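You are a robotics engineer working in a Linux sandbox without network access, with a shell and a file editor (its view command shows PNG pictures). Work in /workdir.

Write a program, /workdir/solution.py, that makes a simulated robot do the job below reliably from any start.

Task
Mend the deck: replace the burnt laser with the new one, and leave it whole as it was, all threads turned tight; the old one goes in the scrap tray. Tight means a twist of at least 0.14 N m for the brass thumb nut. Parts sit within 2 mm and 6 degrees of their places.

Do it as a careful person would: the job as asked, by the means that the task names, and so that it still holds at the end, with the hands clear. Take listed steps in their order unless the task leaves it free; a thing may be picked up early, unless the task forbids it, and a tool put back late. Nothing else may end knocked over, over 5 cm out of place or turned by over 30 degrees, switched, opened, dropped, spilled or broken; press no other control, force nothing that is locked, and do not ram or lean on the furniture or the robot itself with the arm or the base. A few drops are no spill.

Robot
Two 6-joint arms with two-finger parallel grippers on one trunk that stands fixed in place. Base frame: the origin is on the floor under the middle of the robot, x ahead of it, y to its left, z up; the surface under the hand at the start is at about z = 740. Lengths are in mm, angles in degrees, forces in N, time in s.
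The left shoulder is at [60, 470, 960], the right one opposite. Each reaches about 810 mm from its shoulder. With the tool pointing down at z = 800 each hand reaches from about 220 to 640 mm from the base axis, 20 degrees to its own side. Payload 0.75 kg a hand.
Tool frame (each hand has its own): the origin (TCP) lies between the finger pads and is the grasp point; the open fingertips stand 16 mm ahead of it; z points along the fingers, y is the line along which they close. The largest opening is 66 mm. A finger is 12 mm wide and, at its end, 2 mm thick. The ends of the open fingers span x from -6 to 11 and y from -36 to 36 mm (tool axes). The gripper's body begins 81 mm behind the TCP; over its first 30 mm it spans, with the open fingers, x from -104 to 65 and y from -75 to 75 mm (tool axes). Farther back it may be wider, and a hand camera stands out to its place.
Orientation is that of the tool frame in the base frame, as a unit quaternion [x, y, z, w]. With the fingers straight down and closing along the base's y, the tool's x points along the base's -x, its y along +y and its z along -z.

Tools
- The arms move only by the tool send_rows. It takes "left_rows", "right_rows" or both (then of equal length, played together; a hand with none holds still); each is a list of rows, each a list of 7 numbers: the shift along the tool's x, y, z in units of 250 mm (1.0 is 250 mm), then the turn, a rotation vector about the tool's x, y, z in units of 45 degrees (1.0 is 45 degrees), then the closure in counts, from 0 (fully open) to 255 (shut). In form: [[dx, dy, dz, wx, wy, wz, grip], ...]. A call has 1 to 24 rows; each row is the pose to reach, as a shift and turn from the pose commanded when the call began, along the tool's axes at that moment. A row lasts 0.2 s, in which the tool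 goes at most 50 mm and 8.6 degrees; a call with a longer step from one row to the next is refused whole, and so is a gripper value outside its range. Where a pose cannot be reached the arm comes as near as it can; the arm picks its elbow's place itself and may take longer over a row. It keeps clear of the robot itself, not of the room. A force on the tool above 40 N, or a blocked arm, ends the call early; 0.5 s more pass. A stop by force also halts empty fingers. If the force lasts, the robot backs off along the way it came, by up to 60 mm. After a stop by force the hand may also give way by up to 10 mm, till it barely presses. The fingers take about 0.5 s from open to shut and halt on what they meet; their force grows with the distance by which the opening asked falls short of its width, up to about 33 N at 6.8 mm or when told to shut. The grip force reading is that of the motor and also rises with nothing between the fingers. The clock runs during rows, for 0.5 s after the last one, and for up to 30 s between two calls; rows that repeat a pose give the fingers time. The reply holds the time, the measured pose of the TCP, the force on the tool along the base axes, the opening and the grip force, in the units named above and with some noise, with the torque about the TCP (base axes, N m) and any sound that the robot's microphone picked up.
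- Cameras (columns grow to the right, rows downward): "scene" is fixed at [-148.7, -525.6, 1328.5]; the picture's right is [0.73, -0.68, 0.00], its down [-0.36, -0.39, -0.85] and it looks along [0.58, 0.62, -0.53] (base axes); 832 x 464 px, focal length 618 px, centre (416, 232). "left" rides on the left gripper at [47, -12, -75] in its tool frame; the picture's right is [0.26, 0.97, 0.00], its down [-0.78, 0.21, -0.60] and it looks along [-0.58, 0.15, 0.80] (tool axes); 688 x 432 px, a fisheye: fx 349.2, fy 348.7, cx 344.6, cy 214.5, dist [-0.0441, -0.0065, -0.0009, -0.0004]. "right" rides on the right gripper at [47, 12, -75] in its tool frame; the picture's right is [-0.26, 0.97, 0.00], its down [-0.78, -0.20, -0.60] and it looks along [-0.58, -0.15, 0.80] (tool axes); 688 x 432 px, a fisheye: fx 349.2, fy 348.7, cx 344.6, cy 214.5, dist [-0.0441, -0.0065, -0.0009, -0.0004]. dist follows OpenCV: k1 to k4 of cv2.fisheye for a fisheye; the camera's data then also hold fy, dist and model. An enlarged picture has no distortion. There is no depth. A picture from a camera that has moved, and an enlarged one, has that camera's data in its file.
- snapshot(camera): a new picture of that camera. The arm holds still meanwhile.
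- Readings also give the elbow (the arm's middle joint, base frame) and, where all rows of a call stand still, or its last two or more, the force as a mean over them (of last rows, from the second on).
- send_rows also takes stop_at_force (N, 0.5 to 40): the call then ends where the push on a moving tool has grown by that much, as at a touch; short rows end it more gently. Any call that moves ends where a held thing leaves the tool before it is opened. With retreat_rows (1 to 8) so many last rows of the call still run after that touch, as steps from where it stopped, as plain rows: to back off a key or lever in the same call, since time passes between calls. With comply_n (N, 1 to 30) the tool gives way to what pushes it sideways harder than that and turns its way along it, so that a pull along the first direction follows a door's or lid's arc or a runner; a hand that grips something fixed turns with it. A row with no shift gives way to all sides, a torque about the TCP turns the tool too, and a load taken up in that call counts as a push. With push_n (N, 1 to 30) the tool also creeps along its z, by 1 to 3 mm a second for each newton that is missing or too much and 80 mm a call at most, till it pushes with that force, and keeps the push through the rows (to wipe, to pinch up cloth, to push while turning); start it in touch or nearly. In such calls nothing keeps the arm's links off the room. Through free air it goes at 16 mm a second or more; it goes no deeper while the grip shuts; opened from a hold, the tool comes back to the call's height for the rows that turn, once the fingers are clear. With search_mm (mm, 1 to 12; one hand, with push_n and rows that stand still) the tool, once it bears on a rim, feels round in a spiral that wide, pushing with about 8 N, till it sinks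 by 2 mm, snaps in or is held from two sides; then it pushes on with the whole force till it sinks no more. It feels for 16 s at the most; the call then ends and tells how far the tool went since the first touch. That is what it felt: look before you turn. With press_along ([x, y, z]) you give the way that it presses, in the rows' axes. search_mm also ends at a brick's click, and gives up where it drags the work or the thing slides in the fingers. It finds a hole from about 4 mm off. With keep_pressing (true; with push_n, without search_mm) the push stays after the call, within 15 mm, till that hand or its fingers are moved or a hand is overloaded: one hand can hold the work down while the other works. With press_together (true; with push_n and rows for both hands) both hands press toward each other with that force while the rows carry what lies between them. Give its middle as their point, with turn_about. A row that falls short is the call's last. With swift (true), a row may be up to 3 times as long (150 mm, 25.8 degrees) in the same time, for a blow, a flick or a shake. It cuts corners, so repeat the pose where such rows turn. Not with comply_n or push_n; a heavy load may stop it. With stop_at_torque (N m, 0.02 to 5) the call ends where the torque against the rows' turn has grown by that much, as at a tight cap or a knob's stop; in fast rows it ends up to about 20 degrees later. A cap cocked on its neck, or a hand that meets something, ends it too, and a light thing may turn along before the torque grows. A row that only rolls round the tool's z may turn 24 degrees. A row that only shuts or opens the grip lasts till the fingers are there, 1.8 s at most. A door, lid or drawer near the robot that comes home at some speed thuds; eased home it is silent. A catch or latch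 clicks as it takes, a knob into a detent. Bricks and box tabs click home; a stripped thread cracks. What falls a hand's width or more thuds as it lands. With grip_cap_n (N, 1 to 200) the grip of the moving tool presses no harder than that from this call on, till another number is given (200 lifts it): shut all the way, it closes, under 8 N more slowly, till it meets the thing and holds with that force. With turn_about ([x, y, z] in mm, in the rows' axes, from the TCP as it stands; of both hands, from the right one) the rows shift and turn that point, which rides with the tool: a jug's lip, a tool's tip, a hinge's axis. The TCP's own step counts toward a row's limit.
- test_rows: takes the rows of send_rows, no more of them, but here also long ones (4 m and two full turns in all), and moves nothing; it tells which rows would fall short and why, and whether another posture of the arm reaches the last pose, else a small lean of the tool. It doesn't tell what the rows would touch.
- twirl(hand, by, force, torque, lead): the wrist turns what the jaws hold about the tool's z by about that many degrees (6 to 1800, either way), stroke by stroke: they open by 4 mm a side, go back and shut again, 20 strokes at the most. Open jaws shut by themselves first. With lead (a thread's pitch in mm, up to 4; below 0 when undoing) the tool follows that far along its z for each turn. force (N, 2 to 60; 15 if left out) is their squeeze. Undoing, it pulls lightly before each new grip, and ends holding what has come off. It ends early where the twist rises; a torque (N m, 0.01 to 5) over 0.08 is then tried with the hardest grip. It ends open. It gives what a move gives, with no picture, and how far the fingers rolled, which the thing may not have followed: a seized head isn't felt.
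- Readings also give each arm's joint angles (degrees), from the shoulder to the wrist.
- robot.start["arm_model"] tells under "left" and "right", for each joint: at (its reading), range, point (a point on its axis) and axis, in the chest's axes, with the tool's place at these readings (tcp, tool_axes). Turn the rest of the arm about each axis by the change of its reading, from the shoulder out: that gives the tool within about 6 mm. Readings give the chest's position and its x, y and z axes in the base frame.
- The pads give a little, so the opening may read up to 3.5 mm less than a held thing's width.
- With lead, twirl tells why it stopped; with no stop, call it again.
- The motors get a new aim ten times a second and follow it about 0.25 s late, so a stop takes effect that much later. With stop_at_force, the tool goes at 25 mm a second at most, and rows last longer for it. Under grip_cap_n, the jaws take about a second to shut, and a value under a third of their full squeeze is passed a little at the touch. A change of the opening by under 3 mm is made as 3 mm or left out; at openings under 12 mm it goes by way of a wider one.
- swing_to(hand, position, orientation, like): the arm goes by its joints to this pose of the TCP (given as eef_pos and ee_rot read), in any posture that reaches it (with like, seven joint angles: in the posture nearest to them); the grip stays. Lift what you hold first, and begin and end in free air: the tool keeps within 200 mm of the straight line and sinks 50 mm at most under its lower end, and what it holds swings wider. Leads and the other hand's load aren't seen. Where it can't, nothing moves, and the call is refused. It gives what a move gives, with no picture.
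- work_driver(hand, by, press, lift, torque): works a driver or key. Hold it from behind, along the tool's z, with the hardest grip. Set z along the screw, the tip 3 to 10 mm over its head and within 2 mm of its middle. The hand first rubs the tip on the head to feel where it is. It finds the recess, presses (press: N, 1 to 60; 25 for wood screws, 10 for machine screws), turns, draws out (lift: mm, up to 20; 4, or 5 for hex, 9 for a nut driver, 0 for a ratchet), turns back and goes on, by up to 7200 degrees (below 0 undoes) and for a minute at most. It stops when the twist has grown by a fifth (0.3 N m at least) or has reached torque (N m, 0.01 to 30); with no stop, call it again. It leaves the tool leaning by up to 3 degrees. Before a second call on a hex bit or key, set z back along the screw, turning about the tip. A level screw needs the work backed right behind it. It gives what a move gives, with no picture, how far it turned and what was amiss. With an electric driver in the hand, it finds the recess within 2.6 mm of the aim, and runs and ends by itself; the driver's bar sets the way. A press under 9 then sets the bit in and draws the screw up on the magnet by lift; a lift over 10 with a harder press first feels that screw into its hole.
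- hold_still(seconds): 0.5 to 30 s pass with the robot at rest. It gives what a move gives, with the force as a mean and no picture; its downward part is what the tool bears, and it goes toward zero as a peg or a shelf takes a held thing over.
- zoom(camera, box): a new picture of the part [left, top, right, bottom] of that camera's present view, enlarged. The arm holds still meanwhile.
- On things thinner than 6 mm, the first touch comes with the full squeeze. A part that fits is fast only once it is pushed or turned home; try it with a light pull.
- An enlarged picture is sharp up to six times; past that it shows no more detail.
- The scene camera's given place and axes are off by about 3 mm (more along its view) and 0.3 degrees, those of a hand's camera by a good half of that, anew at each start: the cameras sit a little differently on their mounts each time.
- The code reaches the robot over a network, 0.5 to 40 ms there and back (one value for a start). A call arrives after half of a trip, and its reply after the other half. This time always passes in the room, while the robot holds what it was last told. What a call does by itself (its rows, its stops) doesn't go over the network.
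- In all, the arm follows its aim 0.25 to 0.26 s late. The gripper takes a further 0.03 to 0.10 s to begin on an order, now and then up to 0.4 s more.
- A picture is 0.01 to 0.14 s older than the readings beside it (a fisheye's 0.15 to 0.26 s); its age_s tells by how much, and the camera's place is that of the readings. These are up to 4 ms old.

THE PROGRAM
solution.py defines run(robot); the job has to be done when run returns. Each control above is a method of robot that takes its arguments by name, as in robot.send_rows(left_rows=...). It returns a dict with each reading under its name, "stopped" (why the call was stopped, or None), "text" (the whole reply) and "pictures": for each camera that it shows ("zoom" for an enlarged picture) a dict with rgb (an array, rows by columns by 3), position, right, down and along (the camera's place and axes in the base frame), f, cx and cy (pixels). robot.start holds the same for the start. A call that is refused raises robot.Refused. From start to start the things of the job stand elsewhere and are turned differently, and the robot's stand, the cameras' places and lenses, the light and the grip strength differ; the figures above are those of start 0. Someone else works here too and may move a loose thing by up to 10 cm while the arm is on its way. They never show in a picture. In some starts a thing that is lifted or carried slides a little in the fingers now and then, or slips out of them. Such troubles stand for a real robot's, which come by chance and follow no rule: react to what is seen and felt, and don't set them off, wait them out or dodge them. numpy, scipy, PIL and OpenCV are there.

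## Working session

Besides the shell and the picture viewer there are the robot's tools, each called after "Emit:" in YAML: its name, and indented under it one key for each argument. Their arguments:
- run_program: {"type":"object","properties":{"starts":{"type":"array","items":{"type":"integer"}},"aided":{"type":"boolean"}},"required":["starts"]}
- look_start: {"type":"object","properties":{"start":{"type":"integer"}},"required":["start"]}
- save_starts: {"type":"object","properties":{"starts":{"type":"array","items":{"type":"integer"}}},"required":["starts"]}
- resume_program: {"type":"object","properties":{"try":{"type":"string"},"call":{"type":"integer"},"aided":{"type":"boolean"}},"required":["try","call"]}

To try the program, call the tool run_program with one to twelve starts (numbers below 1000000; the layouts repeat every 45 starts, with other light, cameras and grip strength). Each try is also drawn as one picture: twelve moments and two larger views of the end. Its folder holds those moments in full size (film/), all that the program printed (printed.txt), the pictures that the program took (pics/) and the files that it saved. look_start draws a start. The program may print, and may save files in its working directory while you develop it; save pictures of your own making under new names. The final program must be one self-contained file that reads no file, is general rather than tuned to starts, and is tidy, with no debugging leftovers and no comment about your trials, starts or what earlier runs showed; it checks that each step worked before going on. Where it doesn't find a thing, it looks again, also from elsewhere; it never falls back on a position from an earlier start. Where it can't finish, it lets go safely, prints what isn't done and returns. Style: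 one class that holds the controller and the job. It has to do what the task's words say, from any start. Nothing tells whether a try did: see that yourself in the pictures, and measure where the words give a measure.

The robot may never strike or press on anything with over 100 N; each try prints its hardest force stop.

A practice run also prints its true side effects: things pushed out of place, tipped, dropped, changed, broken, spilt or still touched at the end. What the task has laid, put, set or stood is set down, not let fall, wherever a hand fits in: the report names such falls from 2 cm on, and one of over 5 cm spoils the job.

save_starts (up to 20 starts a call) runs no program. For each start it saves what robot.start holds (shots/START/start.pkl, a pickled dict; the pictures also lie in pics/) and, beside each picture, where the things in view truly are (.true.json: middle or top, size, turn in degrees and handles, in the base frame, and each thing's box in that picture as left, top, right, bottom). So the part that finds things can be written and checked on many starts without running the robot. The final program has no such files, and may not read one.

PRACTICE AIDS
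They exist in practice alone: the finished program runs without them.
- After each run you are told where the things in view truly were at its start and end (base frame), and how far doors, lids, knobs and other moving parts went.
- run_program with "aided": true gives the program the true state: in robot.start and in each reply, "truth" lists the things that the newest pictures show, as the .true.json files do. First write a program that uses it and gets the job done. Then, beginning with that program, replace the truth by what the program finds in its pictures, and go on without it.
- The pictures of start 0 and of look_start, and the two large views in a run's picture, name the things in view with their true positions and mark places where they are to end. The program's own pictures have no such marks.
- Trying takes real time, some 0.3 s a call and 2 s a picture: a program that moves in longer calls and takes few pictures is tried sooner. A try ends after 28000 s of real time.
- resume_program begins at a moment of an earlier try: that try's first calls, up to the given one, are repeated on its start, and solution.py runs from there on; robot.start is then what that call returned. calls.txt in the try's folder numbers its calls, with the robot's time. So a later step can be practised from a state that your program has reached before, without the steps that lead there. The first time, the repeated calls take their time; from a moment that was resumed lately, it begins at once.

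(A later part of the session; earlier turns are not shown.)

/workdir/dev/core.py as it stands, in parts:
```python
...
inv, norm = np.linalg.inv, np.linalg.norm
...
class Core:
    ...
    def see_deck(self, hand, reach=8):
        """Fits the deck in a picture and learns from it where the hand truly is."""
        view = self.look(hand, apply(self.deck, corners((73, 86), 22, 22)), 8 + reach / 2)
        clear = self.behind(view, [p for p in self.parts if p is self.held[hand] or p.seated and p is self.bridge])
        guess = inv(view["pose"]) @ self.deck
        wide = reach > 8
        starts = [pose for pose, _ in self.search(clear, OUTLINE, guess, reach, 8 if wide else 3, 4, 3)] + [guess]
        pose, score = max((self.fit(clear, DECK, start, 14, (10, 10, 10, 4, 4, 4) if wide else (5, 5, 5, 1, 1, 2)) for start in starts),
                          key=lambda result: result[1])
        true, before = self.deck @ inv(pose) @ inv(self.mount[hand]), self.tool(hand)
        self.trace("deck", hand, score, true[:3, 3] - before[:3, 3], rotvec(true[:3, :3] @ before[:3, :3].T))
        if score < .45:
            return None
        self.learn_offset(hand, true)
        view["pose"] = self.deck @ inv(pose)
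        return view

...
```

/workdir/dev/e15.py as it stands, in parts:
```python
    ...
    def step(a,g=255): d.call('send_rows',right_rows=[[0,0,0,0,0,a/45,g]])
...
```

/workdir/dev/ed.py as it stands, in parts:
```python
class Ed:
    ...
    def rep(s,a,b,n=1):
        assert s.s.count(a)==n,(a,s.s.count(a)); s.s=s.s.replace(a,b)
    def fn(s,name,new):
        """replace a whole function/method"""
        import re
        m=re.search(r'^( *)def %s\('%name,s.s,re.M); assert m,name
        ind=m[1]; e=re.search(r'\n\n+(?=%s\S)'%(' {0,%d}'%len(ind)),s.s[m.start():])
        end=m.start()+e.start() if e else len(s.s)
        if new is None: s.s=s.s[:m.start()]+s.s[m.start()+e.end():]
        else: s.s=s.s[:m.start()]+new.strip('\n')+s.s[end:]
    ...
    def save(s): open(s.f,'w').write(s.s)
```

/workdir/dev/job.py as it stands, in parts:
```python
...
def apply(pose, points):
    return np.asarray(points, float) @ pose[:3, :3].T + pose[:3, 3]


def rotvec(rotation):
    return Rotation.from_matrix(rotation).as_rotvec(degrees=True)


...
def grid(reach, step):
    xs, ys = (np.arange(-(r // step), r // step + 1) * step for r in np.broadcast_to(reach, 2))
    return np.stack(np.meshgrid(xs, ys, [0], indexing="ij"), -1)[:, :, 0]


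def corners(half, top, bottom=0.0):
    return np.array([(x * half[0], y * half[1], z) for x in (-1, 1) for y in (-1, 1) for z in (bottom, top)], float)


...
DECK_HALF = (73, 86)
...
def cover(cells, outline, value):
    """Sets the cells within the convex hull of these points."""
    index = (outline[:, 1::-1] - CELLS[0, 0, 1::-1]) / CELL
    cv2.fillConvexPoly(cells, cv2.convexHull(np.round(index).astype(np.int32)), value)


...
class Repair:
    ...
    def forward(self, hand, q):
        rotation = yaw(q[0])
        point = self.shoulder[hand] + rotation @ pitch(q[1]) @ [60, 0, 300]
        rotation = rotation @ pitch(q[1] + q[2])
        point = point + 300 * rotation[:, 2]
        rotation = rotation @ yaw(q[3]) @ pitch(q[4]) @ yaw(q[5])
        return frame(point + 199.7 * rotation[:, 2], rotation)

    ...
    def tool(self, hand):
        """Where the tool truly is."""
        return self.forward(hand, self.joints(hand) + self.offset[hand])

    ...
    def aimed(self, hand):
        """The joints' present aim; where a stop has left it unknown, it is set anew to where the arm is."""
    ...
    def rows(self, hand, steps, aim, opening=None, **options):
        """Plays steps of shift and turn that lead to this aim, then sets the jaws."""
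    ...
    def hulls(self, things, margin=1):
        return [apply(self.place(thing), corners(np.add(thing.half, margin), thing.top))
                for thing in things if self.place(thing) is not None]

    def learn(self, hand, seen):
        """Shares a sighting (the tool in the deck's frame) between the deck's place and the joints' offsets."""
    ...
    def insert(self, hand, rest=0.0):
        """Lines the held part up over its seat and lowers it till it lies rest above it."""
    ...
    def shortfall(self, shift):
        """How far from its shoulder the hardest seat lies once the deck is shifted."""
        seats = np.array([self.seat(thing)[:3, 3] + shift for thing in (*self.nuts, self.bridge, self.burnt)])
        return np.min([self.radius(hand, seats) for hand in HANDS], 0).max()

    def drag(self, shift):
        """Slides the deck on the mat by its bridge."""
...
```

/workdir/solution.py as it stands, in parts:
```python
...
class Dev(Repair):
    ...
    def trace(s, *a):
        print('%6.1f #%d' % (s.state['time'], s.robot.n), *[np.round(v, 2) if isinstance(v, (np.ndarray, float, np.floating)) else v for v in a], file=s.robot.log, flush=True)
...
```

```bash
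cd /workdir && sed -n 420,860p dev/job.py
```

```text
        return np.min(self.leaflet + .5 * (points[:, 2] - MAT) - points[:, 0])

    def feasible(self, hand, pose):
        return (norm(self.wrist(hand, pose)) < REACH and self.leaflet_gap(apply(pose, HOUSING)) > 3
                and abs(self.inverse(hand, pose)[5]) < ROLL - 3)

    def leaned(self, hand, pose):
        """The pose tipped back as far as the reach and the leaflet ask, with that angle."""
        x, y = (pose[:2, 3] - self.shoulder[hand][:2]) / self.radius(hand, pose[:3, 3])
        for lean in range(0, 25, 2):
            tipped = frame(pose[:3, 3], turn((y, -x, 0), lean) @ pose[:3, :3])
            if self.feasible(hand, tipped):
                return tipped, lean
        return None, np.inf

    # ---- motion

    def call(self, name, **arguments):
        self.state = getattr(self.robot, name)(**arguments)
        self.rested = name == "hold_still"
        if self.state["stopped"]:
            self.aim = dict.fromkeys(HANDS)
        for hand, thing in self.held.items():
            if thing is not None and (self.width(hand) < 2 * thing.half[0] - 6):
                self.lose(hand)
        if self.state["stopped"] and "stop_at_torque" not in arguments:
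            raise RuntimeError(self.state["stopped"])

    def rest(self):
        if not self.rested:
            self.call("hold_still", seconds=.5)

    def aimed(self, hand):
        """The joints' present aim; where a stop has left it unknown, it is set anew to where the arm is."""
        if self.aim[hand] is None:
            q = self.joints(hand) - self.play[hand].mean(0)
            q[2] = max(q[2], 17)
            pose = self.forward(hand, q)
            self.call("swing_to", hand=hand, position=pose[:3, 3].tolist(), like=self.state[hand + "_joint angles"],
                      orientation=Rotation.from_matrix(pose[:3, :3]).as_quat().tolist())
            self.aim[hand] = q
        return self.aim[hand]

    def rows(self, hand, steps, aim, opening=None, **options):
        """Plays steps of shift and turn that lead to this aim, then sets the jaws."""
        rows = [[*np.divide(step[:3], 250), *np.divide(step[3:], 45), self.grip[hand]] for step in steps]
        if opening is not None:
            self.grip[hand] = 255 * float(np.clip(1 - opening / 66, 0, 1))
            rows.append((rows[-1][:6] if rows else [0] * 6) + [self.grip[hand]])
        self.aim[hand] = None
        self.parked.discard(hand)
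        self.call("send_rows", **{hand + "_rows": np.array(rows).tolist()}, **options)
        if not self.state["stopped"]:
            self.aim[hand] = aim

    def send(self, hand, aims, opening=None):
        """Takes the joints through these aims."""
        path = [self.aimed(hand)]
        for q in aims:
            last, q = path[-1], np.r_[q[:2], max(q[2], 15), q[3:]]
            step = inv(self.forward(hand, last)) @ self.forward(hand, q)
            count = int(max(norm(step[:3, 3]) / 42, norm(rotvec(step[:3, :3])) / 7.8, abs(q - last).max() / 20)) + 1
            path += [last + (q - last) * k / count for k in range(1, count + 1)]
        for first in range(1, len(path), 23):
            origin, batch = inv(self.forward(hand, path[first - 1])), path[first:first + 23]
            steps = [origin @ self.forward(hand, q) for q in batch]
            self.rows(hand, [np.r_[step[:3, 3], rotvec(step[:3, :3])] for step in steps], batch[-1],
                      opening if first + 23 >= len(path) else None)

    def roll(self, hand, angle, pace=23.9, **options):
        """Turns the last wrist joint alone to this angle."""
        aim = self.aimed(hand)
        change = angle - aim[5]
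        count = min(int(abs(change) / pace) + 1, 24)
        steps = [(0, 0, 0, 0, 0, change * k / count) for k in range(1, count + 1)]
        self.rows(hand, steps, np.r_[aim[:5], angle], **options)

    def lead(self, hand, wanted, change, least):
        """The aim that brings each joint to its wanted angle despite its friction."""
        low, high = self.play[hand]
        idle = np.clip(wanted - self.aimed(hand), low + .3 * (high - low), high - .3 * (high - low))
        return wanted - np.where(change > least, low, np.where(change < -least, high, idle))

    def glide(self, hand, goal, step=25.0, ease=False):
        """Moves in a straight line; ease takes the strain off the shoulder at the end, lest it creep on."""
        self.aimed(hand)
        first, last = self.joints(hand), self.inverse(hand, goal) - self.offset[hand]
        last[5] = np.clip(last[5], -ROLL - 3, ROLL + 3)
        start, end = (self.forward(hand, np.r_[q[:5], 0]) for q in (first, last))
        count = int(max(norm(end[:3, 3] - start[:3, 3]) / step, norm((last - first)[3:]) / 7.5)) + 1
        aims, before = [], first
        for share in np.arange(1, count + 1) / count:
            q = self.inverse(hand, blend(start, end, share))
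            q[5] = first[5] + share * (last[5] - first[5])
            aims.append(self.lead(hand, q, q - before, .15 / count))
            before = q
        if ease:
            aims += [aims[-1], np.r_[aims[-1][0], last[1] - self.play[hand][:, 1].mean(), aims[-1][2:]]]
        self.send(hand, aims)

    def settle(self, hand, goal, across, height, angle, point=(0, 0, 10), tries=8):
        """Corrects the pose to these tolerances, sparing the joints that move in jerks, and learns their play."""
        scale = 1 / np.array([across, across, height, angle, angle, angle])
        extra = np.zeros(6)
        for _ in range(tries):
            miss = self.miss(hand, goal, point) * scale
            if max(norm(miss[:2]), abs(miss[2]), norm(miss[3:])) <= 1:
                break
            q = self.joints(hand)
            slope = self.jacobian(hand, q + self.offset[hand], point) * scale[:, None]
            choices = []
            for pattern in range(16):
                free = np.array([1, 1] + [pattern >> k & 1 for k in range(4)], bool)
                change, used = np.zeros(6), slope[:, free]
                change[free] = np.linalg.solve(used.T @ used + .02 * np.eye(free.sum()), used.T @ miss)
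                jerks = np.where(free, np.maximum(.38 - np.abs(change), .12), 0) * [0, 0, 1, 1, 1, 1]
                choices.append((norm(miss - slope @ change) ** 2 + norm(slope * jerks) ** 2, change))
            change = min(choices, key=lambda choice: choice[0])[1]
            moving = np.abs(change) > [.02, .04, .01, .01, .01, .01]
            way = np.sign(change) * moving
            extra = np.where(extra * way > 0, extra, 0)
            aim = self.lead(hand, q + change * moving, way, .5) + extra
            self.send(hand, [aim])
            moved = self.joints(hand) - q
            stuck = moving & (moved * way < .4 * np.abs(change))
            extra = np.where(stuck, extra + way * [.06, .3, .12, .12, .12, .1], 0)
            for j in np.flatnonzero(moving & ~stuck & (np.abs(moved) > .08)):
                edge = self.play[hand][int(way[j] < 0)]
                edge[j] += (.6 if j < 2 else .15) * (q[j] + moved[j] - aim[j] - edge[j])
        self.trace("settle", _, self.miss(hand, goal, point))

    def jaws(self, hand, opening, press=None):
        """Sets the jaws with the arm at ease, or with the shoulder aimed press degrees lower than it can hold."""
        q = self.joints(hand)
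        aim = self.lead(hand, q, np.zeros(6), 1)
        if press is not None:
            aim[1] = q[1] - self.play[hand][0, 1] + press
        self.send(hand, [aim], opening)

    def rise(self, hand, height=CARRY):
        tool = self.tool(hand)
        if tool[2, 3] < MAT + height - 8:
            self.glide(hand, over(tool, height), 15)

    def park(self, hand):
        if hand not in self.parked:
            self.rise(hand)
            self.glide(hand, frame((330, 400 * SIDE[hand], MAT + 240), DOWN), 40)
            self.parked.add(hand)

    def travel(self, hand, goal, height=CARRY):
        """Takes the hand over the goal, clear of the other hand, of the leaflet and of all that lies on the mat."""
        self.park(HANDS[1 - HANDS.index(hand)])
        if self.leaflet is not None:
            ends = np.array([over(pose, height)[:3, 3] for pose in (goal, self.tool(hand))])
            height += min(max(0, -2 * self.leaflet_gap(ends + [135, 0, 81])), 70)
        self.rise(hand, min(height, CARRY + 70))
        self.glide(hand, over(goal, height), 35)

    def vantage(self, hand, pose, height):
        """A pose within reach from which the hand's camera looks down on a place."""
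        away = pose[:2, 3] - self.shoulder[hand][:2]
        limit = np.sqrt((REACH - 25) ** 2 - (height - 12) ** 2)
        spot = self.shoulder[hand][:2] + away * min(1, limit / norm(away))
        return frame((*spot, MAT + height), yaw(np.degrees(np.arctan2(away[1], away[0]))) @ DOWN)

    # ---- seeing

    def zoom(self, hand, points=None, margin=10):
        """An enlarged picture of these points of the base frame, or the widest one; the fingers are masked."""
        self.rest()
        tool, low, high = self.tool(hand), np.array([100, 0]), np.array([590, 432])
        if points is not None:
            lens, local = self.robot.start["pictures"][hand], apply(inv(tool @ self.mount[hand]), points)
            radius = np.maximum(norm(local[:, :2], axis=1), 1e-6)
            angle = np.minimum(np.arctan2(radius, local[:, 2]), .85)
            angle = angle * (1 + sum(k * angle ** (2 * i + 2) for i, k in enumerate(lens["dist"])))
            pixels = local[:, :2] * (angle / radius)[:, None] * [lens["f"], lens["fy"]] + [lens["cx"], lens["cy"]]
            low = np.clip(pixels.min(0) - margin, low, high - 90)
            high = np.clip(pixels.max(0) + margin, low + 80, high)
        reply = self.robot.zoom(camera=hand, box=[int(v) for v in (*low, *high)])
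        view = prepare(reply["pictures"]["zoom"], tool @ self.mount[hand])
        finger = np.array([(9.5, -.7, 15.5), (-2.3, -.7, 15.5), (9.5, 3, 15.5), (20, -.7, -40), (-22, -.7, -40),
                           (20, 28, -40), (-22, 28, -40), (22, -.7, -68), (-22, -.7, -68), (22, 34, -68)])
        finger[:, 1] += self.width(hand) / 2
        return dict(without(view, [apply(tool, finger * [1, side, 1]) for side in (-1, 1)]), whole=view["hidden"])

    def calibrate(self, hand):
        """Finds where the camera sits from the fingertips in its picture."""
        if self.mount_score[hand] < .72:
            self.rest()
            tool, edges = self.tool(hand), finger_edges(self.width(hand))
            view = self.zoom(hand, apply(tool, edges[:, :3]), 14)
            pose, score = fit(dict(view, hidden=view["whole"]), edges, tool, 25, (4, 4, 4, .01, .01, .01))
            self.trace("calibrate", hand, score, (inv(pose) @ view["pose"] - self.mount[hand])[:3, 3])
            if score > max(self.mount_score[hand], .55):
                self.mount[hand], self.mount_score[hand] = inv(pose) @ view["pose"], score

    def holder(self, thing):
        return next((hand for hand in HANDS if self.held[hand] is thing), None)

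    def seat(self, thing):
        return self.deck @ frame(thing.seat)

    def place(self, thing):
        hand = self.holder(thing)
        if hand is not None:
            return self.tool(hand) @ self.hold[hand]
        return self.seat(thing) if thing.seated else thing.pose

    def hulls(self, things, margin=1):
        return [apply(self.place(thing), corners(np.add(thing.half, margin), thing.top))
                for thing in things if self.place(thing) is not None]

    def learn(self, hand, seen):
        """Shares a sighting (the tool in the deck's frame) between the deck's place and the joints' offsets."""
        def offsets(deck):
            return (self.inverse(hand, deck @ seen) - self.joints(hand) + 180) % 360 - 180

        def nudged(step):
            return frame((*step[:2], 0)) @ self.deck @ frame(rotation=yaw(step[2]))

        index, implied = HANDS.index(hand), self.tool(hand) @ inv(seen)
        moved = inv(self.deck) @ implied
        if hand in self.sighted and (norm(moved[:2, 3]) > 14 or abs(heading(moved)) > 4):
            self.relocate(implied)
        slope = np.zeros((6, 15))
        slope[:, :3] = np.transpose([(offsets(self.deck) - offsets(nudged(step))) / .1 for step in np.eye(3) * .1])
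        slope[:, 3 + 6 * index:9 + 6 * index] = np.eye(6)
        self.doubt += np.diag(np.r_[.4, .4, .15, np.full(12, .02)] ** 2)
        noise = np.diag(np.array([.1, .25, .45, .35, .35, .35]) ** 2)
        gain = self.doubt @ slope.T @ inv(slope @ self.doubt @ slope.T + noise)
        change = gain @ (offsets(self.deck) - self.bias[index])
        self.doubt -= gain @ slope @ self.doubt
        self.deck = nudged(change[:3])
        self.bias += change[3:].reshape(2, 6)
        self.offset[hand] = offsets(self.deck)
        self.sighted.add(hand)

    def relocate(self, pose, doubt=(4, 4, 1.5)):
        self.deck = flat(pose)
        self.doubt[:3], self.doubt[:, :3] = 0, 0
        self.doubt[:3, :3] = np.diag(np.square(doubt))

    def see_deck(self, hand):
        """Fits the deck in a picture and learns from it where the hand truly is; tells how high the deck seemed."""
        self.rest()
        looks = [(8, 3, 4, (5, 5, 5, 1, 1, 2), .45)] * (hand in self.sighted) + [(115, 30, 5, (10, 10, 10, 4, 4, 4), .5)]
        for reach, swing, step, doubt, least in looks:
            view = self.zoom(hand, apply(self.deck, corners(DECK_HALF, 22, 22)), 8 + reach / 2)
            view = without(view, self.hulls([thing for thing in self.things if thing is self.held[hand]
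                                             or thing is self.bridge and thing.seated]))
            guesses = search(view, OUTLINE, self.deck, grid(reach, step), swing, step) + [self.deck]
            pose, score = best_fit(view, DECK, guesses, step + 3, doubt)
            self.trace("deck", hand, reach, score, (inv(self.deck) @ pose)[:3, 3], rotvec((inv(self.deck) @ pose)[:3, :3]))
            if score > least:
                lifted = apply(pose, apply(inv(self.deck), self.tool(hand)[:3, 3]))[2] - self.tool(hand)[2, 3]
                self.learn(hand, inv(pose) @ self.tool(hand))
                return lifted
        self.lost_deck = True
        raise RuntimeError("the deck is not where it was")

    def see(self, hand, thing, reach=8, swing=8, guess=None):
        """Looks for a thing near where it should be; gives its pose or None."""
        self.rest()
        guess = self.place(thing) if guess is None else guess
        view = self.zoom(hand, apply(guess, corners(np.add(thing.half, reach), thing.top)), 8)
        if thing is self.held[hand]:
            view["hidden"] = view["whole"]
        elif self.held[hand] is not None:
            view = without(view, self.hulls([self.held[hand]]))
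        guesses = search(view, thing.rough, guess, grid(reach, thing.step), swing * (not thing.round), thing.step)
        pose, score = best_fit(view, thing.edges, guesses + [guess], thing.step, thing.doubt)
        self.trace("see", thing.name, score, (inv(guess) @ pose)[:3, 3], rotvec((inv(guess) @ pose)[:3, :3]))
        if score < (.33 if thing.round else .45):
            return None
        thing.pose = pose
        if thing is self.held[hand]:
            self.hold[hand] = inv(self.tool(hand)) @ pose
        return pose

    def overview(self, hand):
        """A wide picture, with the known things masked; notes where the mat is bare."""
        view = without(self.zoom(hand), self.hulls(self.things, 3) + [apply(self.deck, corners(np.add(DECK_HALF, 3), 32))])
        warm, shows = warmth(view, CELLS)
        shows &= norm(CELLS - view["pose"][:3, 3], axis=2) < 2.2 * (view["pose"][2, 3] - MAT)
        if shows.sum() > 1000:
            self.blue = min(np.percentile(warm[shows], 8) + .15, -.12)
            self.bare[shows] = warm[shows] < self.blue
        return view

    def scan(self, view, thing):
        """Searches a wide picture for a thing that lies anywhere on the mat."""
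        mat = np.zeros_like(self.bare)
        cover(mat, CELLS[cv2.erode(self.bare, np.ones((5, 5))) > 0], 1)
        shifts = grid((258, 480), thing.step)
        points = apply(BENCH, shifts)
        warm, shows = warmth(view, points + [0, 0, thing.top])
        on_mat = sample(cv2.dilate(mat, np.ones((7, 7))), (points[..., 1::-1] - CELLS[0, 0, 1::-1]) / CELL) > 0
        shifts = shifts[shows & on_mat & (warm > self.blue)]
        if len(shifts) == 0:
            return None
        guesses = search(view, thing.rough, BENCH, shifts, 180 * (not thing.round), thing.step, 8)
        pose, score = best_fit(view, thing.edges, guesses, thing.step, thing.doubt)
        self.trace("scan", thing.name, len(shifts), score, pose[:3, 3] if score else 0, heading(pose) if score else 0)
        return pose if score > .5 else None

    def find_deck(self):
        """Finds the deck with the scene camera or, failing that, with the hands' cameras."""
        def views():
            if self.deck is None:
                yield prepare(self.robot.start["pictures"]["scene"]), (6, 6, .01, .01, .01, 4), (6, 6, .5)
            for hand in HANDS:
                self.park(hand)
            yield prepare(self.robot.snapshot(camera="scene")["pictures"]["scene"]), (6, 6, .01, .01, .01, 4), (6, 6, .5)
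            for hand in HANDS:
                for x, y in ((350, 120), (380, 10)):
                    self.travel(hand, frame((x, y * SIDE[hand], 0), yaw(-50 * SIDE[hand]) @ DOWN), 210)
                    yield self.zoom(hand), (10, 10, 10, 4, 4, 4), (15, 15, 3)

        for view, doubt, spread in views():
            guesses = search(view, OUTLINE, BENCH, grid((200, 260), 6), 45, 6)
            pose, score = best_fit(view, CHASSIS, guesses, 8, doubt)
            self.trace("find deck", score, pose[:3, 3], heading(pose))
            if score > .47:
                self.relocate(pose, spread)
                self.lost_deck = False
                return
        raise RuntimeError("the deck is not to be seen")

    def lookouts(self):
        """Poses from which, taken together, the hands see all of the mat."""
        for x, y, side in ((-20, 280, 90), (-60, 120, 90), (-110, 200, 0), (20, 170, 180)):
            for hand in HANDS:
                pose = frame(self.deck[:3, 3] + [x, y * SIDE[hand], 0])
                yield hand, frame(self.vantage(hand, pose, 200)[:3, 3], yaw(-side * SIDE[hand]) @ DOWN)

    def find(self, thing):
        """Looks for a thing that is not where it was: from where the hands are, then from elsewhere."""
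        thing.pose, thing.seated = None, False
        here = [(hand, self.vantage(hand, self.tool(hand), 200)) for hand in HANDS if hand not in self.parked]
        for hand, pose in here + list(self.lookouts()):
            self.travel(hand, pose, 200)
            thing.pose = self.scan(self.overview(hand), thing)
            if thing.pose is not None:
                return
        raise RuntimeError(f"the {thing.name} is not to be seen")

    # ---- handling

    def lose(self, hand):
        thing = self.held[hand]
        self.held[hand], thing.pose = None, None
        raise RuntimeError(f"the {thing.name} slipped from the {hand} hand")

    def grasp(self, thing, flip=0):
        """The tool's pose in the frame of a part that it grips."""
        along, y, z = thing.grip
        return frame((0, y, z), yaw(thing.side + flip) @ DOWN) @ frame((-along, 0, 0))

    def choose_grasp(self, thing, wanted):
        """The hand and the grasp with which to take a loose part; the wanted hand's usual grasp if it can be had."""
        choices = []
        for hand in HANDS:
            for flip in (0, 180):
                pose, lean = self.leaned(hand, thing.pose @ self.grasp(thing, flip))
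                if pose is not None and self.held[hand] is None:
                    choices.append((lean + 3 * (hand != wanted) + 2 * bool(flip), hand, inv(thing.pose) @ pose))
        if not choices:
            raise RuntimeError(f"the {thing.name} is out of reach")
        return min(choices, key=lambda choice: choice[0])[1:]

    def sight(self, hand, thing, reach):
        """Makes sure of a thing's place from where the hand is."""
        if thing.seated:
            self.see_deck(hand)
        elif self.see(hand, thing, reach, 1.5 * reach) is None:
            thing.pose = None
            raise RuntimeError(f"the {thing.name} is not where it was")

    def straddle(self, hand, thing, grasp):
        """Brings the open fingers down round a part."""
        self.grip[hand] = 255 * max(0, 1 - (2 * thing.half[0] + 11) / 66)
        self.travel(hand, self.place(thing) @ grasp)
        self.sight(hand, thing, 14)
        self.glide(hand, raised(self.place(thing) @ grasp, thing.top - thing.grip[2] + 22), 12)
        self.sight(hand, thing, 8)
        goal = self.place(thing) @ grasp
        self.glide(hand, raised(goal, 1), 5, ease=True)
        self.settle(hand, goal, 1, 1.2, 1.2, tries=4)
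        if norm(self.miss(hand, goal)[:3]) > 3.5:
            raise RuntimeError(f"the fingers did not get round the {thing.name}")

    def clasp(self, hand, thing, press=None):
        self.jaws(hand, 0, press)
        self.trace("clasp", thing.name, self.width(hand))
        if not -4 < self.width(hand) - 2 * thing.half[0] < 1.5:
            raise RuntimeError(f"the fingers missed the {thing.name}")

    def lift(self, hand, thing):
        """Lifts the part that the fingers have closed on and sees how it sits in them."""
        self.hold[hand] = inv(self.tool(hand)) @ self.place(thing)
        self.held[hand], thing.seated = thing, False
        self.glide(hand, raised(self.tool(hand), thing.entry + 7), 4)
        self.see(hand, thing)

    def pick(self, thing, wanted):
        if thing.seated:
            hand, grasp = wanted, self.grasp(thing)
        else:
            if thing.pose is None:
                self.find(thing)
            hand, grasp = self.choose_grasp(thing, wanted)
        self.straddle(hand, thing, grasp)
        self.clasp(hand, thing)
        self.lift(hand, thing)
        return hand

    def let_go(self, hand, thing):
        """Opens the fingers and draws them up off a part."""
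        thing.pose, self.held[hand] = self.place(thing), None
        self.jaws(hand, 2 * thing.half[0] + 8)
        self.glide(hand, raised(self.tool(hand), 22), 6)

    def put(self, hand, goal):
        """Sets the held part down with the tool at goal."""
        thing = self.held[hand]
        self.glide(hand, raised(goal, 10), 15)
        self.glide(hand, raised(goal, -2.5), 4)
        self.trace("put", thing.name, self.miss(hand, goal))
        if self.miss(hand, goal)[2] < -5:
            raise RuntimeError(f"something lies under the {thing.name}")
        self.let_go(hand, thing)
        self.sight(hand, thing, 8)

    def room(self, ignored=()):
        """For each cell of the mat, how far it is from all that lies there."""
        free = self.bare.copy()
        for hull in self.hulls([thing for thing in self.things if not any(thing is other for other in ignored)], 4):
            cover(free, hull, 0)
        cover(free, apply(self.deck, corners(np.add(DECK_HALF, 5), 0)), 0)
```

```bash
cd /workdir && sed -n 860,1300p dev/job.py; cat dev/wrap.py; cat mk.sh; cat dev/ed.py
```

```text
        cover(free, apply(self.deck, corners(np.add(DECK_HALF, 5), 0)), 0)
        return cv2.distanceTransform(np.pad(free[1:-1, 1:-1], 1), cv2.DIST_L2, 5) * CELL

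    def set_aside(self, hand, taker):
        """Lays the held part on a free spot of the mat from which the taker can pick it up."""
        thing, other = self.held[hand], HANDS[1 - HANDS.index(hand)]
        self.rise(hand)
        self.overview(hand)
        room, here = self.room([thing]), flat(self.place(thing))
        radius = np.maximum(self.radius(hand, CELLS), self.radius(taker, CELLS))
        cost = .04 * norm(CELLS - here[:3, 3], axis=2) + .2 * np.maximum(radius - 550, 0)
        if taker == hand:
            cost += .12 * np.maximum(620 - self.radius(other, CELLS), 0)
        usable = (radius < REACH - 5) & (CELLS[..., 0] < self.leaflet - 80)
        choices = []
        for angle in range(-150, 181, 30):
            rotation = yaw(angle) @ here[:3, :3]
            gap = cv2.erode(room, footprint(thing, rotation))
            merit = np.where(usable & (gap > 4), np.minimum(gap, 20) - cost - .04 * abs(angle), -np.inf)
            spot = frame(CELLS.reshape(-1, 3)[merit.argmax()], rotation)
            if (merit.max() > -np.inf and self.feasible(hand, spot @ inv(self.hold[hand]))
                    and self.feasible(taker, spot @ self.grasp(thing))):
                choices.append((merit.max(), spot))
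        if not choices:
            raise RuntimeError(f"there is no room for the {thing.name}")
        spot = max(choices, key=lambda choice: choice[0])[1]
        self.trace("spot", thing.name, spot[:2, 3], heading(spot), max(choice[0] for choice in choices))
        self.travel(hand, spot @ inv(self.hold[hand]))
        self.put(hand, spot @ inv(self.hold[hand]))

    def held_square(self, hand):
        thing = self.held[hand]
        error = self.grasp(thing) @ self.hold[hand]
        return norm(error[:3, 3]) < 6 and norm(rotvec(error[:3, :3])[:2 if thing.round else 3]) < 7

    def fetch(self, thing, wanted):
        """Gets a part squarely into the wanted hand, by way of the mat where need be."""
        for _ in range(4):
            hand = self.holder(thing) or self.pick(thing, wanted)
            if hand == wanted and self.held_square(hand):
                return
            self.set_aside(hand, wanted)
        raise RuntimeError(f"the {thing.name} does not sit squarely in the fingers")

    def height(self, thing, pose=None):
        """How far a part is above its seat."""
        return (inv(self.seat(thing)) @ (self.place(thing) if pose is None else pose))[2, 3]

    def insert(self, hand, rest=0.0):
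        """Lines the held part up over its seat and lowers it till it lies rest above it."""
        thing = self.held[hand]
        spin = heading(self.grasp(thing) @ self.hold[hand]) if thing.round else 0

        def goal(height):
            return raised(self.seat(thing), height) @ frame(rotation=yaw(spin)) @ inv(self.hold[hand])

        self.travel(hand, goal(0), CARRY + 5)
        self.see(hand, thing)
        self.see_deck(hand)
        self.glide(hand, goal(thing.entry + 6), 6, ease=True)
        lever = self.radius(hand, self.seat(thing)[:3, 3])
        for attempt in range(5):
            self.see_deck(hand)
            if attempt < 2 and self.see(hand, thing) is None:
                raise RuntimeError(f"the {thing.name} is not to be seen in the fingers")
            # The last few millimetres are left to the shoulder alone, which does not jerk.
            hover = self.forward(hand, self.inverse(hand, goal(thing.entry - 1)) - np.eye(6)[1] * np.degrees(4.5 / lever))
            point = self.hold[hand][:3, 3]
            if norm(self.miss(hand, hover, point)[:2]) < .5:
                break
            self.settle(hand, hover, .45, 1.3, .9, point)
        self.trace("hover", self.miss(hand, hover, point))
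        for depth in (1, 3):
            wanted = self.joints(hand) + np.eye(6)[1] * np.degrees((self.height(thing) - thing.entry + depth) / lever)
            self.send(hand, [self.lead(hand, wanted, np.eye(6)[1], .5)] * 2)
        self.trace("arc", self.miss(hand, goal(0), point))
        self.glide(hand, goal(rest - 1.5), 2)
        self.rest()
        self.trace("down", thing.name, self.miss(hand, goal(rest), point))
        if self.height(thing) > (rest + thing.entry) / 2 + .5:
            raise RuntimeError(f"the {thing.name} did not enter its seat")

    def snap_home(self, hand):
        for force in (19, 24, 29):
            self.rows(hand, np.zeros((7, 6)), None, push_n=force)
            self.trace("push", force, self.height(self.clip), self.state["text"][-60:])
            if "snap" in self.state["text"]:
                return

    def check_seated(self, hand, thing):
        self.see_deck(hand)
        pose = self.see(hand, thing)
        if pose is not None:
            error = inv(self.seat(thing)) @ pose
            if norm(error[:2, 3]) < 1.8 and error[2, 3] < 2.5 and norm(rotvec(error[:3, :3])) < 5:
                return
        thing.pose, thing.seated = pose, False
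        raise RuntimeError(f"the {thing.name} does not sit in its place")

    # ---- the nuts

    @staticmethod
    def standing(thing):
        """How far a nut on its stud stands over its seat."""
        return max(THREAD - thing.turned, 0) / 450

    def centre_on(self, hand, thing, along=1.0):
        """Centres the open fingers on a nut on its stud; the deck may have slid meanwhile."""
        height = self.standing(thing)
        guess = raised(self.seat(thing), height)
        pose = self.see(hand, thing, 6, guess=guess)
        if pose is None:
            raise RuntimeError(f"the {thing.name} is not between the fingers")
        ray = pose[:3, 3] + [0, 0, thing.top] - (self.tool(hand) @ self.mount[hand])[:3, 3]
        shift = (pose - guess)[:3, 3]
        self.deck = frame(shift - shift[2] * ray / ray[2]) @ self.deck
        angle = heading(inv(self.deck) @ self.tool(hand))
        goal = self.seat(thing) @ frame((0, 0, thing.grip[2] + height), yaw(angle) @ DOWN) @ frame((-along, 0, 0))
        self.settle(hand, goal, 1.2, 1.8, 1.8, tries=6)

    def wind_back(self, hand, thing, angle):
        """Opens the fingers and rolls the wrist to this angle for a new grip on a nut."""
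        self.jaws(hand, 2 * thing.half[0] + 14)
        self.roll(hand, angle)
        self.centre_on(hand, thing)

    def unscrew(self, thing):
        """Undoes a nut and lifts it off. Near the thread's end it is tried with a lift before each new grip."""
        hand = self.nearest(self.seat(thing))
        self.straddle(hand, thing, raised(self.grasp(thing), self.standing(thing) + .5))
        for _ in range(12):
            self.wind_back(hand, thing, ROLL)
            self.clasp(hand, thing, .3)
            start = self.aimed(hand)[5]
            self.roll(hand, -ROLL if thing.turned > 200 else -100)
            thing.turned -= (start - self.aimed(hand)[5]) * (self.width(hand) > 18)
            if thing.turned < 70:
                thing.turned, low = 0.0, self.tool(hand)
                hold = inv(low) @ raised(self.seat(thing), self.standing(thing))
                self.glide(hand, raised(low, 15), 4)
                self.see_deck(hand)
                self.trace("nut height", self.height(thing, self.tool(hand) @ hold))
                if self.height(thing, self.tool(hand) @ hold) > 11:
                    self.held[hand], self.hold[hand], thing.seated = thing, hold, False
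                    self.see(hand, thing)
                    return
                self.glide(hand, low, 4)
                self.see_deck(hand)
        raise RuntimeError(f"the {thing.name} does not come off")

    def screw_down(self, hand, thing):
        """Runs a nut that sits on its stud down until the twist rises."""
        for _ in range(11):
            self.clasp(hand, thing, .3)
            start = self.joints(hand)[5]
            self.roll(hand, ROLL, 23.9 if thing.turned < 1300 else 14.1, stop_at_torque=.08)
            thing.turned += (self.joints(hand)[5] - start) * (self.width(hand) > 18)
            self.trace("stroke", thing.turned, self.width(hand), self.twist(hand), self.tool(hand)[2, 3] - MAT, bool(self.state["stopped"]))
            if self.state["stopped"] and thing.turned > 1500:
                return
            self.wind_back(hand, thing, -ROLL)
        raise RuntimeError(f"the {thing.name} does not take its thread")

    def twist(self, hand):
        return -self.reading(hand)[:3, 2] @ self.state[hand + "_torque"]

    def inch(self, hand):
        """Turns the wrist a little further and gives the twist against it."""
        self.roll(hand, self.aimed(hand)[5] + 1.5)
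        return self.twist(hand)

    def tighten(self, hand, thing):
        self.jaws(hand, 2 * thing.half[0] + 14)
        self.roll(hand, self.inverse(hand, self.seat(thing) @ self.grasp(thing))[5] - 10)
        self.see_deck(hand)
        self.centre_on(hand, thing, 2)
        friction = np.mean([self.inch(hand) for _ in range(4)])
        self.clasp(hand, thing, .8)
        twists = []
        for _ in range(20):
            twists.append(self.inch(hand) - friction)
            if len(twists) > 2 and np.mean(twists[-4:]) > TWIST:
                break
        self.trace("tighten", friction, np.array(twists), self.width(hand))
        held = self.width(hand) > 18
        self.rows(hand, [], self.aim[hand], 2 * thing.half[0] + 8)
        self.glide(hand, raised(self.tool(hand), 22), 6)
        if not held or np.mean(twists[-4:]) < .85 * TWIST:
            raise RuntimeError(f"the {thing.name} is not tight yet")

    # ---- the job

    def survey(self):
        self.find_deck()
        for hand in HANDS:
            self.travel(hand, frame((230, 200 * SIDE[hand], 0), DOWN), 210)
            self.calibrate(hand)
            pose = self.vantage(hand, self.deck, 170)
            self.travel(hand, pose, 170)
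            self.calibrate(hand)
            self.see_deck(hand)
            self.travel(hand, next(pose for h, pose in self.lookouts() if h == hand), 200)
            self.calibrate(hand)
            view = self.overview(hand)
            for thing in (self.tray, self.new):
                if thing.pose is None:
                    thing.pose = self.scan(view, thing)
                    view = without(view, self.hulls([thing], 3))
        self.leaflet = CELLS[cv2.erode(self.bare, np.ones((5, 5))) > 0][:, 0].max() + 20
        self.trace("leaflet", self.leaflet - self.deck[0, 3])
        for thing in (self.tray, self.new):
            if thing.pose is None:
                self.find(thing)

    def shortfall(self, shift):
        """How far from its shoulder the hardest seat lies once the deck is shifted."""
        seats = np.array([self.seat(thing)[:3, 3] + shift for thing in (*self.nuts, self.bridge, self.burnt)])
        return np.min([self.radius(hand, seats) for hand in HANDS], 0).max()

    def drag(self, shift):
        """Slides the deck on the mat by its bridge."""
        target = frame(shift) @ self.deck
        hand = min(HANDS, key=lambda h: max(self.radius(h, pose[:3, 3]) for pose in (self.deck, target)))
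        grasp = frame((0, 12 * SIDE[hand], 0)) @ self.grasp(self.bridge)
        self.straddle(hand, self.bridge, grasp)
        self.clasp(hand, self.bridge)
        before, held = self.deck, inv(self.tool(hand)) @ self.deck
        try:
            self.glide(hand, target @ inv(held), 4, ease=True)
            self.jaws(hand, 2 * self.bridge.half[0] + 10)
        finally:
            self.relocate(self.tool(hand) @ held)
            self.drawn += (self.deck - before)[:3, 3]
        self.rise(hand)
        before = self.deck
        self.see_deck(hand)
        self.drawn += (self.deck - before)[:3, 3]

    def draw_near(self):
        if self.shortfall(0) < 570:
            return
        free = self.bare.copy()
        cover(free, apply(self.deck, corners(np.add(DECK_HALF, 14), 0)), 1)
        for hull in self.hulls([self.new, self.tray], 2):
            cover(free, hull, 0)
        outline = apply(self.deck, corners(np.add(DECK_HALF, 3), 0))
        for shift in sorted(grid(130, 5).reshape(-1, 3), key=norm):
            if self.shortfall(shift) < 573:
                swept = np.zeros_like(free)
                cover(swept, np.vstack([outline, outline + shift]), 1)
                if (swept > free).sum() < 6:
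                    self.trace("shift", shift)
                    self.drag(shift)
                    break
        if self.shortfall(0) > 590:
            raise RuntimeError("the deck is out of reach")

    def put_back(self):
        for _ in range(2):
            if norm(self.drawn) > 5:
                self.drag(-self.drawn)

    def take_off(self, thing):
        hand = self.nearest(self.seat(thing))
        if thing.seated and thing.round:
            self.unscrew(thing)
        elif thing.seated or thing.pose is None and self.holder(thing) is None:
            self.pick(thing, hand)
        if self.holder(thing) is not None:
            self.set_aside(self.holder(thing), hand)

    def scrap(self):
        thing = self.burnt
        if self.tray.pose is None:
            self.find(self.tray)
        wanted = self.nearest(self.tray.pose)
        if thing.seated and self.radius(wanted, self.seat(thing)[:3, 3]) > 583:
            self.pick(thing, self.nearest(self.seat(thing)))
        self.fetch(thing, wanted)

        def goal():
            spot = frame(raised(flat(self.tray.pose), 4)[:3, 3], yaw(self.inverse(wanted, self.tray.pose)[0] - thing.side))
            pose = self.leaned(wanted, spot @ inv(self.hold[wanted]))[0]
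            if pose is None:
                raise RuntimeError("the scrap tray is out of reach")
            return pose

        self.travel(wanted, goal())
        self.sight(wanted, self.tray, 20)
        self.put(wanted, goal())
        if np.any(np.abs(apply(inv(self.tray.pose), thing.pose[:3, 3])[:2]) > np.subtract(self.tray.half, 15)):
            raise RuntimeError("the burnt laser is not in the scrap tray")

    def install(self, thing):
        hand = self.nearest(self.seat(thing))
        if not thing.seated:
            self.fetch(thing, hand)
            self.insert(hand)
            if thing is self.clip:
                self.snap_home(hand)
            self.let_go(hand, thing)
            thing.seated = True
        self.check_seated(hand, thing)

    def fasten(self, thing):
        hand = self.nearest(self.seat(thing))
        if thing.seated:
            self.straddle(hand, thing, raised(self.grasp(thing), self.standing(thing)))
        else:
            self.fetch(thing, hand)
            self.insert(hand, 5)
            self.held[hand], thing.seated, thing.turned = None, True, 0.0
        self.screw_down(hand, thing)
        self.tighten(hand, thing)

    def recover(self):
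        """Frees the hands from the work after a step has gone wrong."""
        for hand in HANDS:
            if hand not in self.parked:
                if self.held[hand] is None and self.grip[hand] > 250:
                    self.jaws(hand, self.width(hand) + 10)
                self.rise(hand)
        if self.lost_deck:
            self.find_deck()

    def attempt(self, step, tries=6):
        for count in range(tries):
            try:
                if count:
                    self.recover()
                step()
                return True
            except (RuntimeError, self.robot.Refused) as trouble:
                print(f"{self.state['time']:.0f} s: {trouble}")
        return False

    def empty_hands(self):
        for hand in HANDS:
            if self.held[hand] is not None:
                self.set_aside(hand, hand)

    def withdraw(self):
        for hand in HANDS:
            self.park(hand)

    def steps(self):
        covers = [*self.nuts, self.bridge, self.clip]
        return [("find the deck and the parts", self.survey), ("draw the deck within reach", self.draw_near),
                *[(f"take off the {thing.name}", partial(self.take_off, thing)) for thing in covers],
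                ("put the burnt laser in the scrap tray", self.scrap),
                *[(f"fit the {thing.name}", partial(self.install, thing)) for thing in (self.new, self.clip, self.bridge)],
                *[(f"fasten the {thing.name}", partial(self.fasten, thing)) for thing in self.nuts],
                ("push the deck back", self.put_back)]

    def work(self):
        steps = self.steps()
        while steps and self.attempt(steps[0][1]):
            steps.pop(0)
        self.attempt(self.empty_hands, 3)
        self.attempt(self.withdraw, 3)
        print("Not done: " + "; ".join(name for name, _ in steps) if steps else "The deck is mended.")


def run(robot):
    Repair(robot).work()


import pickle, traceback, copy
np.set_printoptions(precision=2, suppress=True, linewidth=250)
class Spy:
    def __init__(s, robot, first=0):
        s.r = robot; s.n = first; s.start = robot.start; s.Refused = robot.Refused; s.last = None; s.log = open('trace.txt', 'w'); s.calls = []; s.owner = None; s.watch = False
    def __getattr__(s, name):
        def f(**k):
            out = getattr(s.r, name)(**k); s.n += 1; s.last = out
            extra = [l for l in out['text'].split('\n') if l.startswith(('heard', 'stopped', 'row ')) or 'short' in l]
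            s.calls.append(dict({k2: out[k2] for k2 in out if k2 not in ('pictures', 'text', 'truth')}, n=s.n, name=name, args=k, extra=extra))
            if s.watch and name == 'send_rows':
                t = s.r.snapshot(camera='scene')['truth']
                print('   #%d' % s.n, [(x['name'][:10], x['centre'], x['yaw']) for x in t if 'centre' in x and s.watch in x['name']], *[(out[h + '_eef_pos'], out[h + '_ft_force'], out[h + '_gripper_width']) for h in HANDS if h + '_rows' in k], file=s.log, flush=True)
            if extra: print('   #%d' % s.n, name, extra, file=s.log, flush=True)
            return out
        return f
class Dev(Repair):
    views = []; marks = {}
    def trace(s, *a):
        print('%6.1f #%d' % (s.state['time'], s.robot.n), *[np.round(v, 2) if isinstance(v, (np.ndarray, float, np.floating)) else v for v in a], file=s.robot.log, flush=True)
    def zoom(s, hand, points=None, margin=10):
        v = Repair.zoom(s, hand, points, margin)
        s.views.append(dict({k: v[k] for k in v if k not in ('smooth', 'rgb', 'hidden', 'whole')}, n=s.robot.n, hand=hand, tool=s.tool(hand), mount=s.mount[hand].copy(), read=s.reading(hand), t=s.state['time'], width=s.width(hand), truth=s.robot.last.get('truth'), deck=s.deck,
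                            places={t.name: s.place(t) for t in s.things}, held=getattr(s.held[hand], 'name', None), mask=np.packbits(v['hidden'])))
        return v
    def learn(s, hand, seen):
        Repair.learn(s, hand, seen)
        t = [t for t in s.robot.last.get('truth') or [] if 'drive deck' in t['name'] and 'centre' in t]
        s.trace('    est', s.deck[:2, 3], heading(s.deck), 'true', t and (t[0]['centre'][:2], t[0]['yaw'] + 90), s.offset[hand])
    def rows(s, hand, steps, aim, opening=None, **o):
        n = len(s.robot.calls); before = s.aim[hand]
        try: Repair.rows(s, hand, steps, aim, opening, **o)
        finally:
            if len(s.robot.calls) > n: s.robot.calls[n].update(hand=hand, aim=aim, before=before, q=s.joints(hand), play=s.play[hand].copy(), held=getattr(s.held[hand], 'name', None), who=[f.name for f in traceback.extract_stack()[-5:-1]])
    def snap(s):
        return copy.deepcopy({k: v for k, v in s.__dict__.items() if k not in ('robot', 'state')})
    def attempt(s, step, tries=6):
        name = getattr(step, '__name__', None) or step.func.__name__ + ' ' + step.args[0].name
        s.marks[name] = (s.robot.n, s.snap()); s.trace('=====', name)
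        return Repair.attempt(s, step, tries)
    def recover(s):
        t = s.robot.r.snapshot(camera='scene').get('truth') or []
        s.trace('!!!!! recover', [(x['name'], x['centre'], x['yaw'], x.get('tilt')) for x in t if 'centre' in x and x['name'].split()[-1] in ('nut', 'laser', 'clip', 'bridge', 'chassis')]); s.robot.n += 1; s.marks['recover %d' % s.robot.n] = (s.robot.n, s.snap()); Repair.recover(s)
    def steps(s):
        steps = Repair.steps(s)
        return steps[FIRST:LAST]
def run(robot):
    d = Dev(Spy(robot))
    if RESUME:
        d.robot.n, state = pickle.load(open(f'/workdir/runs/{RESUME[0]}/log.pkl', 'rb'))[1][RESUME[1]]
        d.__dict__.update(state)
        if 'left' not in robot.start.get('pictures', {}): d.robot.start = dict(robot.start, pictures=pickle.load(open('/workdir/shots/0/start.pkl', 'rb'))['pictures'])
    d.robot.watch = globals().get('WATCH')
    try: globals().get('MAIN', Dev.work)(d)
    finally:
        pickle.dump((d.views, d.marks, d.snap()), open('log.pkl', 'wb')); pickle.dump(d.robot.calls, open('calls.pkl', 'wb'))
#!/bin/bash
# mk.sh FIRST LAST [run mark]
cd /workdir; cat dev/job.py dev/wrap.py > solution.py
if [ -n "$3" ]; then R="('$3', '$4')"; else R=None; fi
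echo "FIRST, LAST, RESUME = ${1:-0}, ${2:-99}, $R" >> solution.py
python3 -c "import solution"
class Ed:
    def __init__(s,f='/workdir/dev/job.py'): s.f=f; s.s=open(f).read()
    def rep(s,a,b,n=1):
        assert s.s.count(a)==n,(a,s.s.count(a)); s.s=s.s.replace(a,b)
    def fn(s,name,new):
        """replace a whole function/method"""
        import re
        m=re.search(r'^( *)def %s\('%name,s.s,re.M); assert m,name
        ind=m[1]; e=re.search(r'\n\n+(?=%s\S)'%(' {0,%d}'%len(ind)),s.s[m.start():])
        end=m.start()+e.start() if e else len(s.s)
        if new is None: s.s=s.s[:m.start()]+s.s[m.start()+e.end():]
        else: s.s=s.s[:m.start()]+new.strip('\n')+s.s[end:]
    def before(s,name,new):
        import re
        m=re.search(r'^( *)def %s\('%name,s.s,re.M); assert m,name
        s.s=s.s[:m.start()]+new.strip('\n')+('\n\n' if m[1] else '\n\n\n')+s.s[m.start():]
    def save(s): open(s.f,'w').write(s.s)
```

```bash
cd /workdir && cat > /tmp/e1.py <<'EOF'
import sys; sys.path.insert(0,'/workdir/dev')
from ed import Ed
e=Ed()
e.fn('send','''
    def between(self, hand, first, last):
        """Aims that lead from first to last by steps short enough for a row."""
        for count in range(int(abs(last - first).max() / 20) + 1, 200):
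            aims = np.linspace(first, last, count + 1)
            poses = [self.forward(hand, q) for q in aims]
            steps = [inv(a) @ b for a, b in zip(poses, poses[1:])]
            if all(norm(step[:3, 3]) < 44 and norm(rotvec(step[:3, :3])) < 8 for step in steps):
                break
        return list(aims[1:])

    def send(self, hand, aims, opening=None):
        """Takes the joints through these aims."""
        path = [self.aimed(hand)]
        for q in aims:
            path += self.between(hand, path[-1], np.r_[q[:2], max(q[2], 15), q[3:]])
        for first in range(1, len(path), 23):
            origin, batch = inv(self.forward(hand, path[first - 1])), path[first:first + 23]
            steps = [origin @ self.forward(hand, q) for q in batch]
            self.rows(hand, [np.r_[step[:3, 3], rotvec(step[:3, :3])] for step in steps], batch[-1],
                      opening if first + 23 >= len(path) else None)
''')
e.fn('draw_near','''
    def draw_near(self):
        """Slides the deck towards the robot where the arms would work too near their full reach."""
        free = self.bare.copy()
        cover(free, apply(self.deck, corners(np.add(DECK_HALF, 14), 0)), 1)
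        for hull in self.hulls([self.new, self.tray], 2):
            cover(free, hull, 0)
        outline = apply(self.deck, corners(np.add(DECK_HALF, 3), 0))

        def clear(shift):
            swept = np.zeros_like(free)
            cover(swept, np.vstack([outline, outline + shift]), 1)
            return (swept > free).sum() < 6

        if self.shortfall(0) > 568:
            shifts = sorted(grid(130, 5).reshape(-1, 3), key=lambda shift: max(self.shortfall(shift), 550) + .1 * norm(shift))
            shift = next(filter(clear, shifts), np.zeros(3))
            self.trace("shift", shift, self.shortfall(0), self.shortfall(shift))
            if self.shortfall(shift) < self.shortfall(0) - 8:
                self.drag(shift)
        if self.shortfall(0) > 590:
            raise RuntimeError("the deck is out of reach")
''')
e.rep('''                lifted = apply(pose, apply(inv(self.deck), self.tool(hand)[:3, 3]))[2] - self.tool(hand)[2, 3]
                self.learn(hand, inv(pose) @ self.tool(hand))
                return lifted
''','''                self.learn(hand, inv(pose) @ self.tool(hand))
                return
''')
e.rep('''learns from it where the hand truly is; tells how high the deck seemed."""''','''learns from it where the hand truly is."""''')
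e.save()
EOF
python3 /tmp/e1.py
cat > fin.sh <<'EOF'
#!/bin/bash
cd /workdir; grep -v '^ *self\.trace(' dev/job.py > solution.py; python3 -c "import solution" && grep -c trace solution.py; wc -l solution.py
EOF
chmod +x fin.sh; ./fin.sh; python3 -m pyflakes solution.py 2>&1 | head
```

```text
0
1215 solution.py
python3.13: No module named pyflakes
```

```bash
cd /workdir && ./mk.sh
```

```text
(no output)
```

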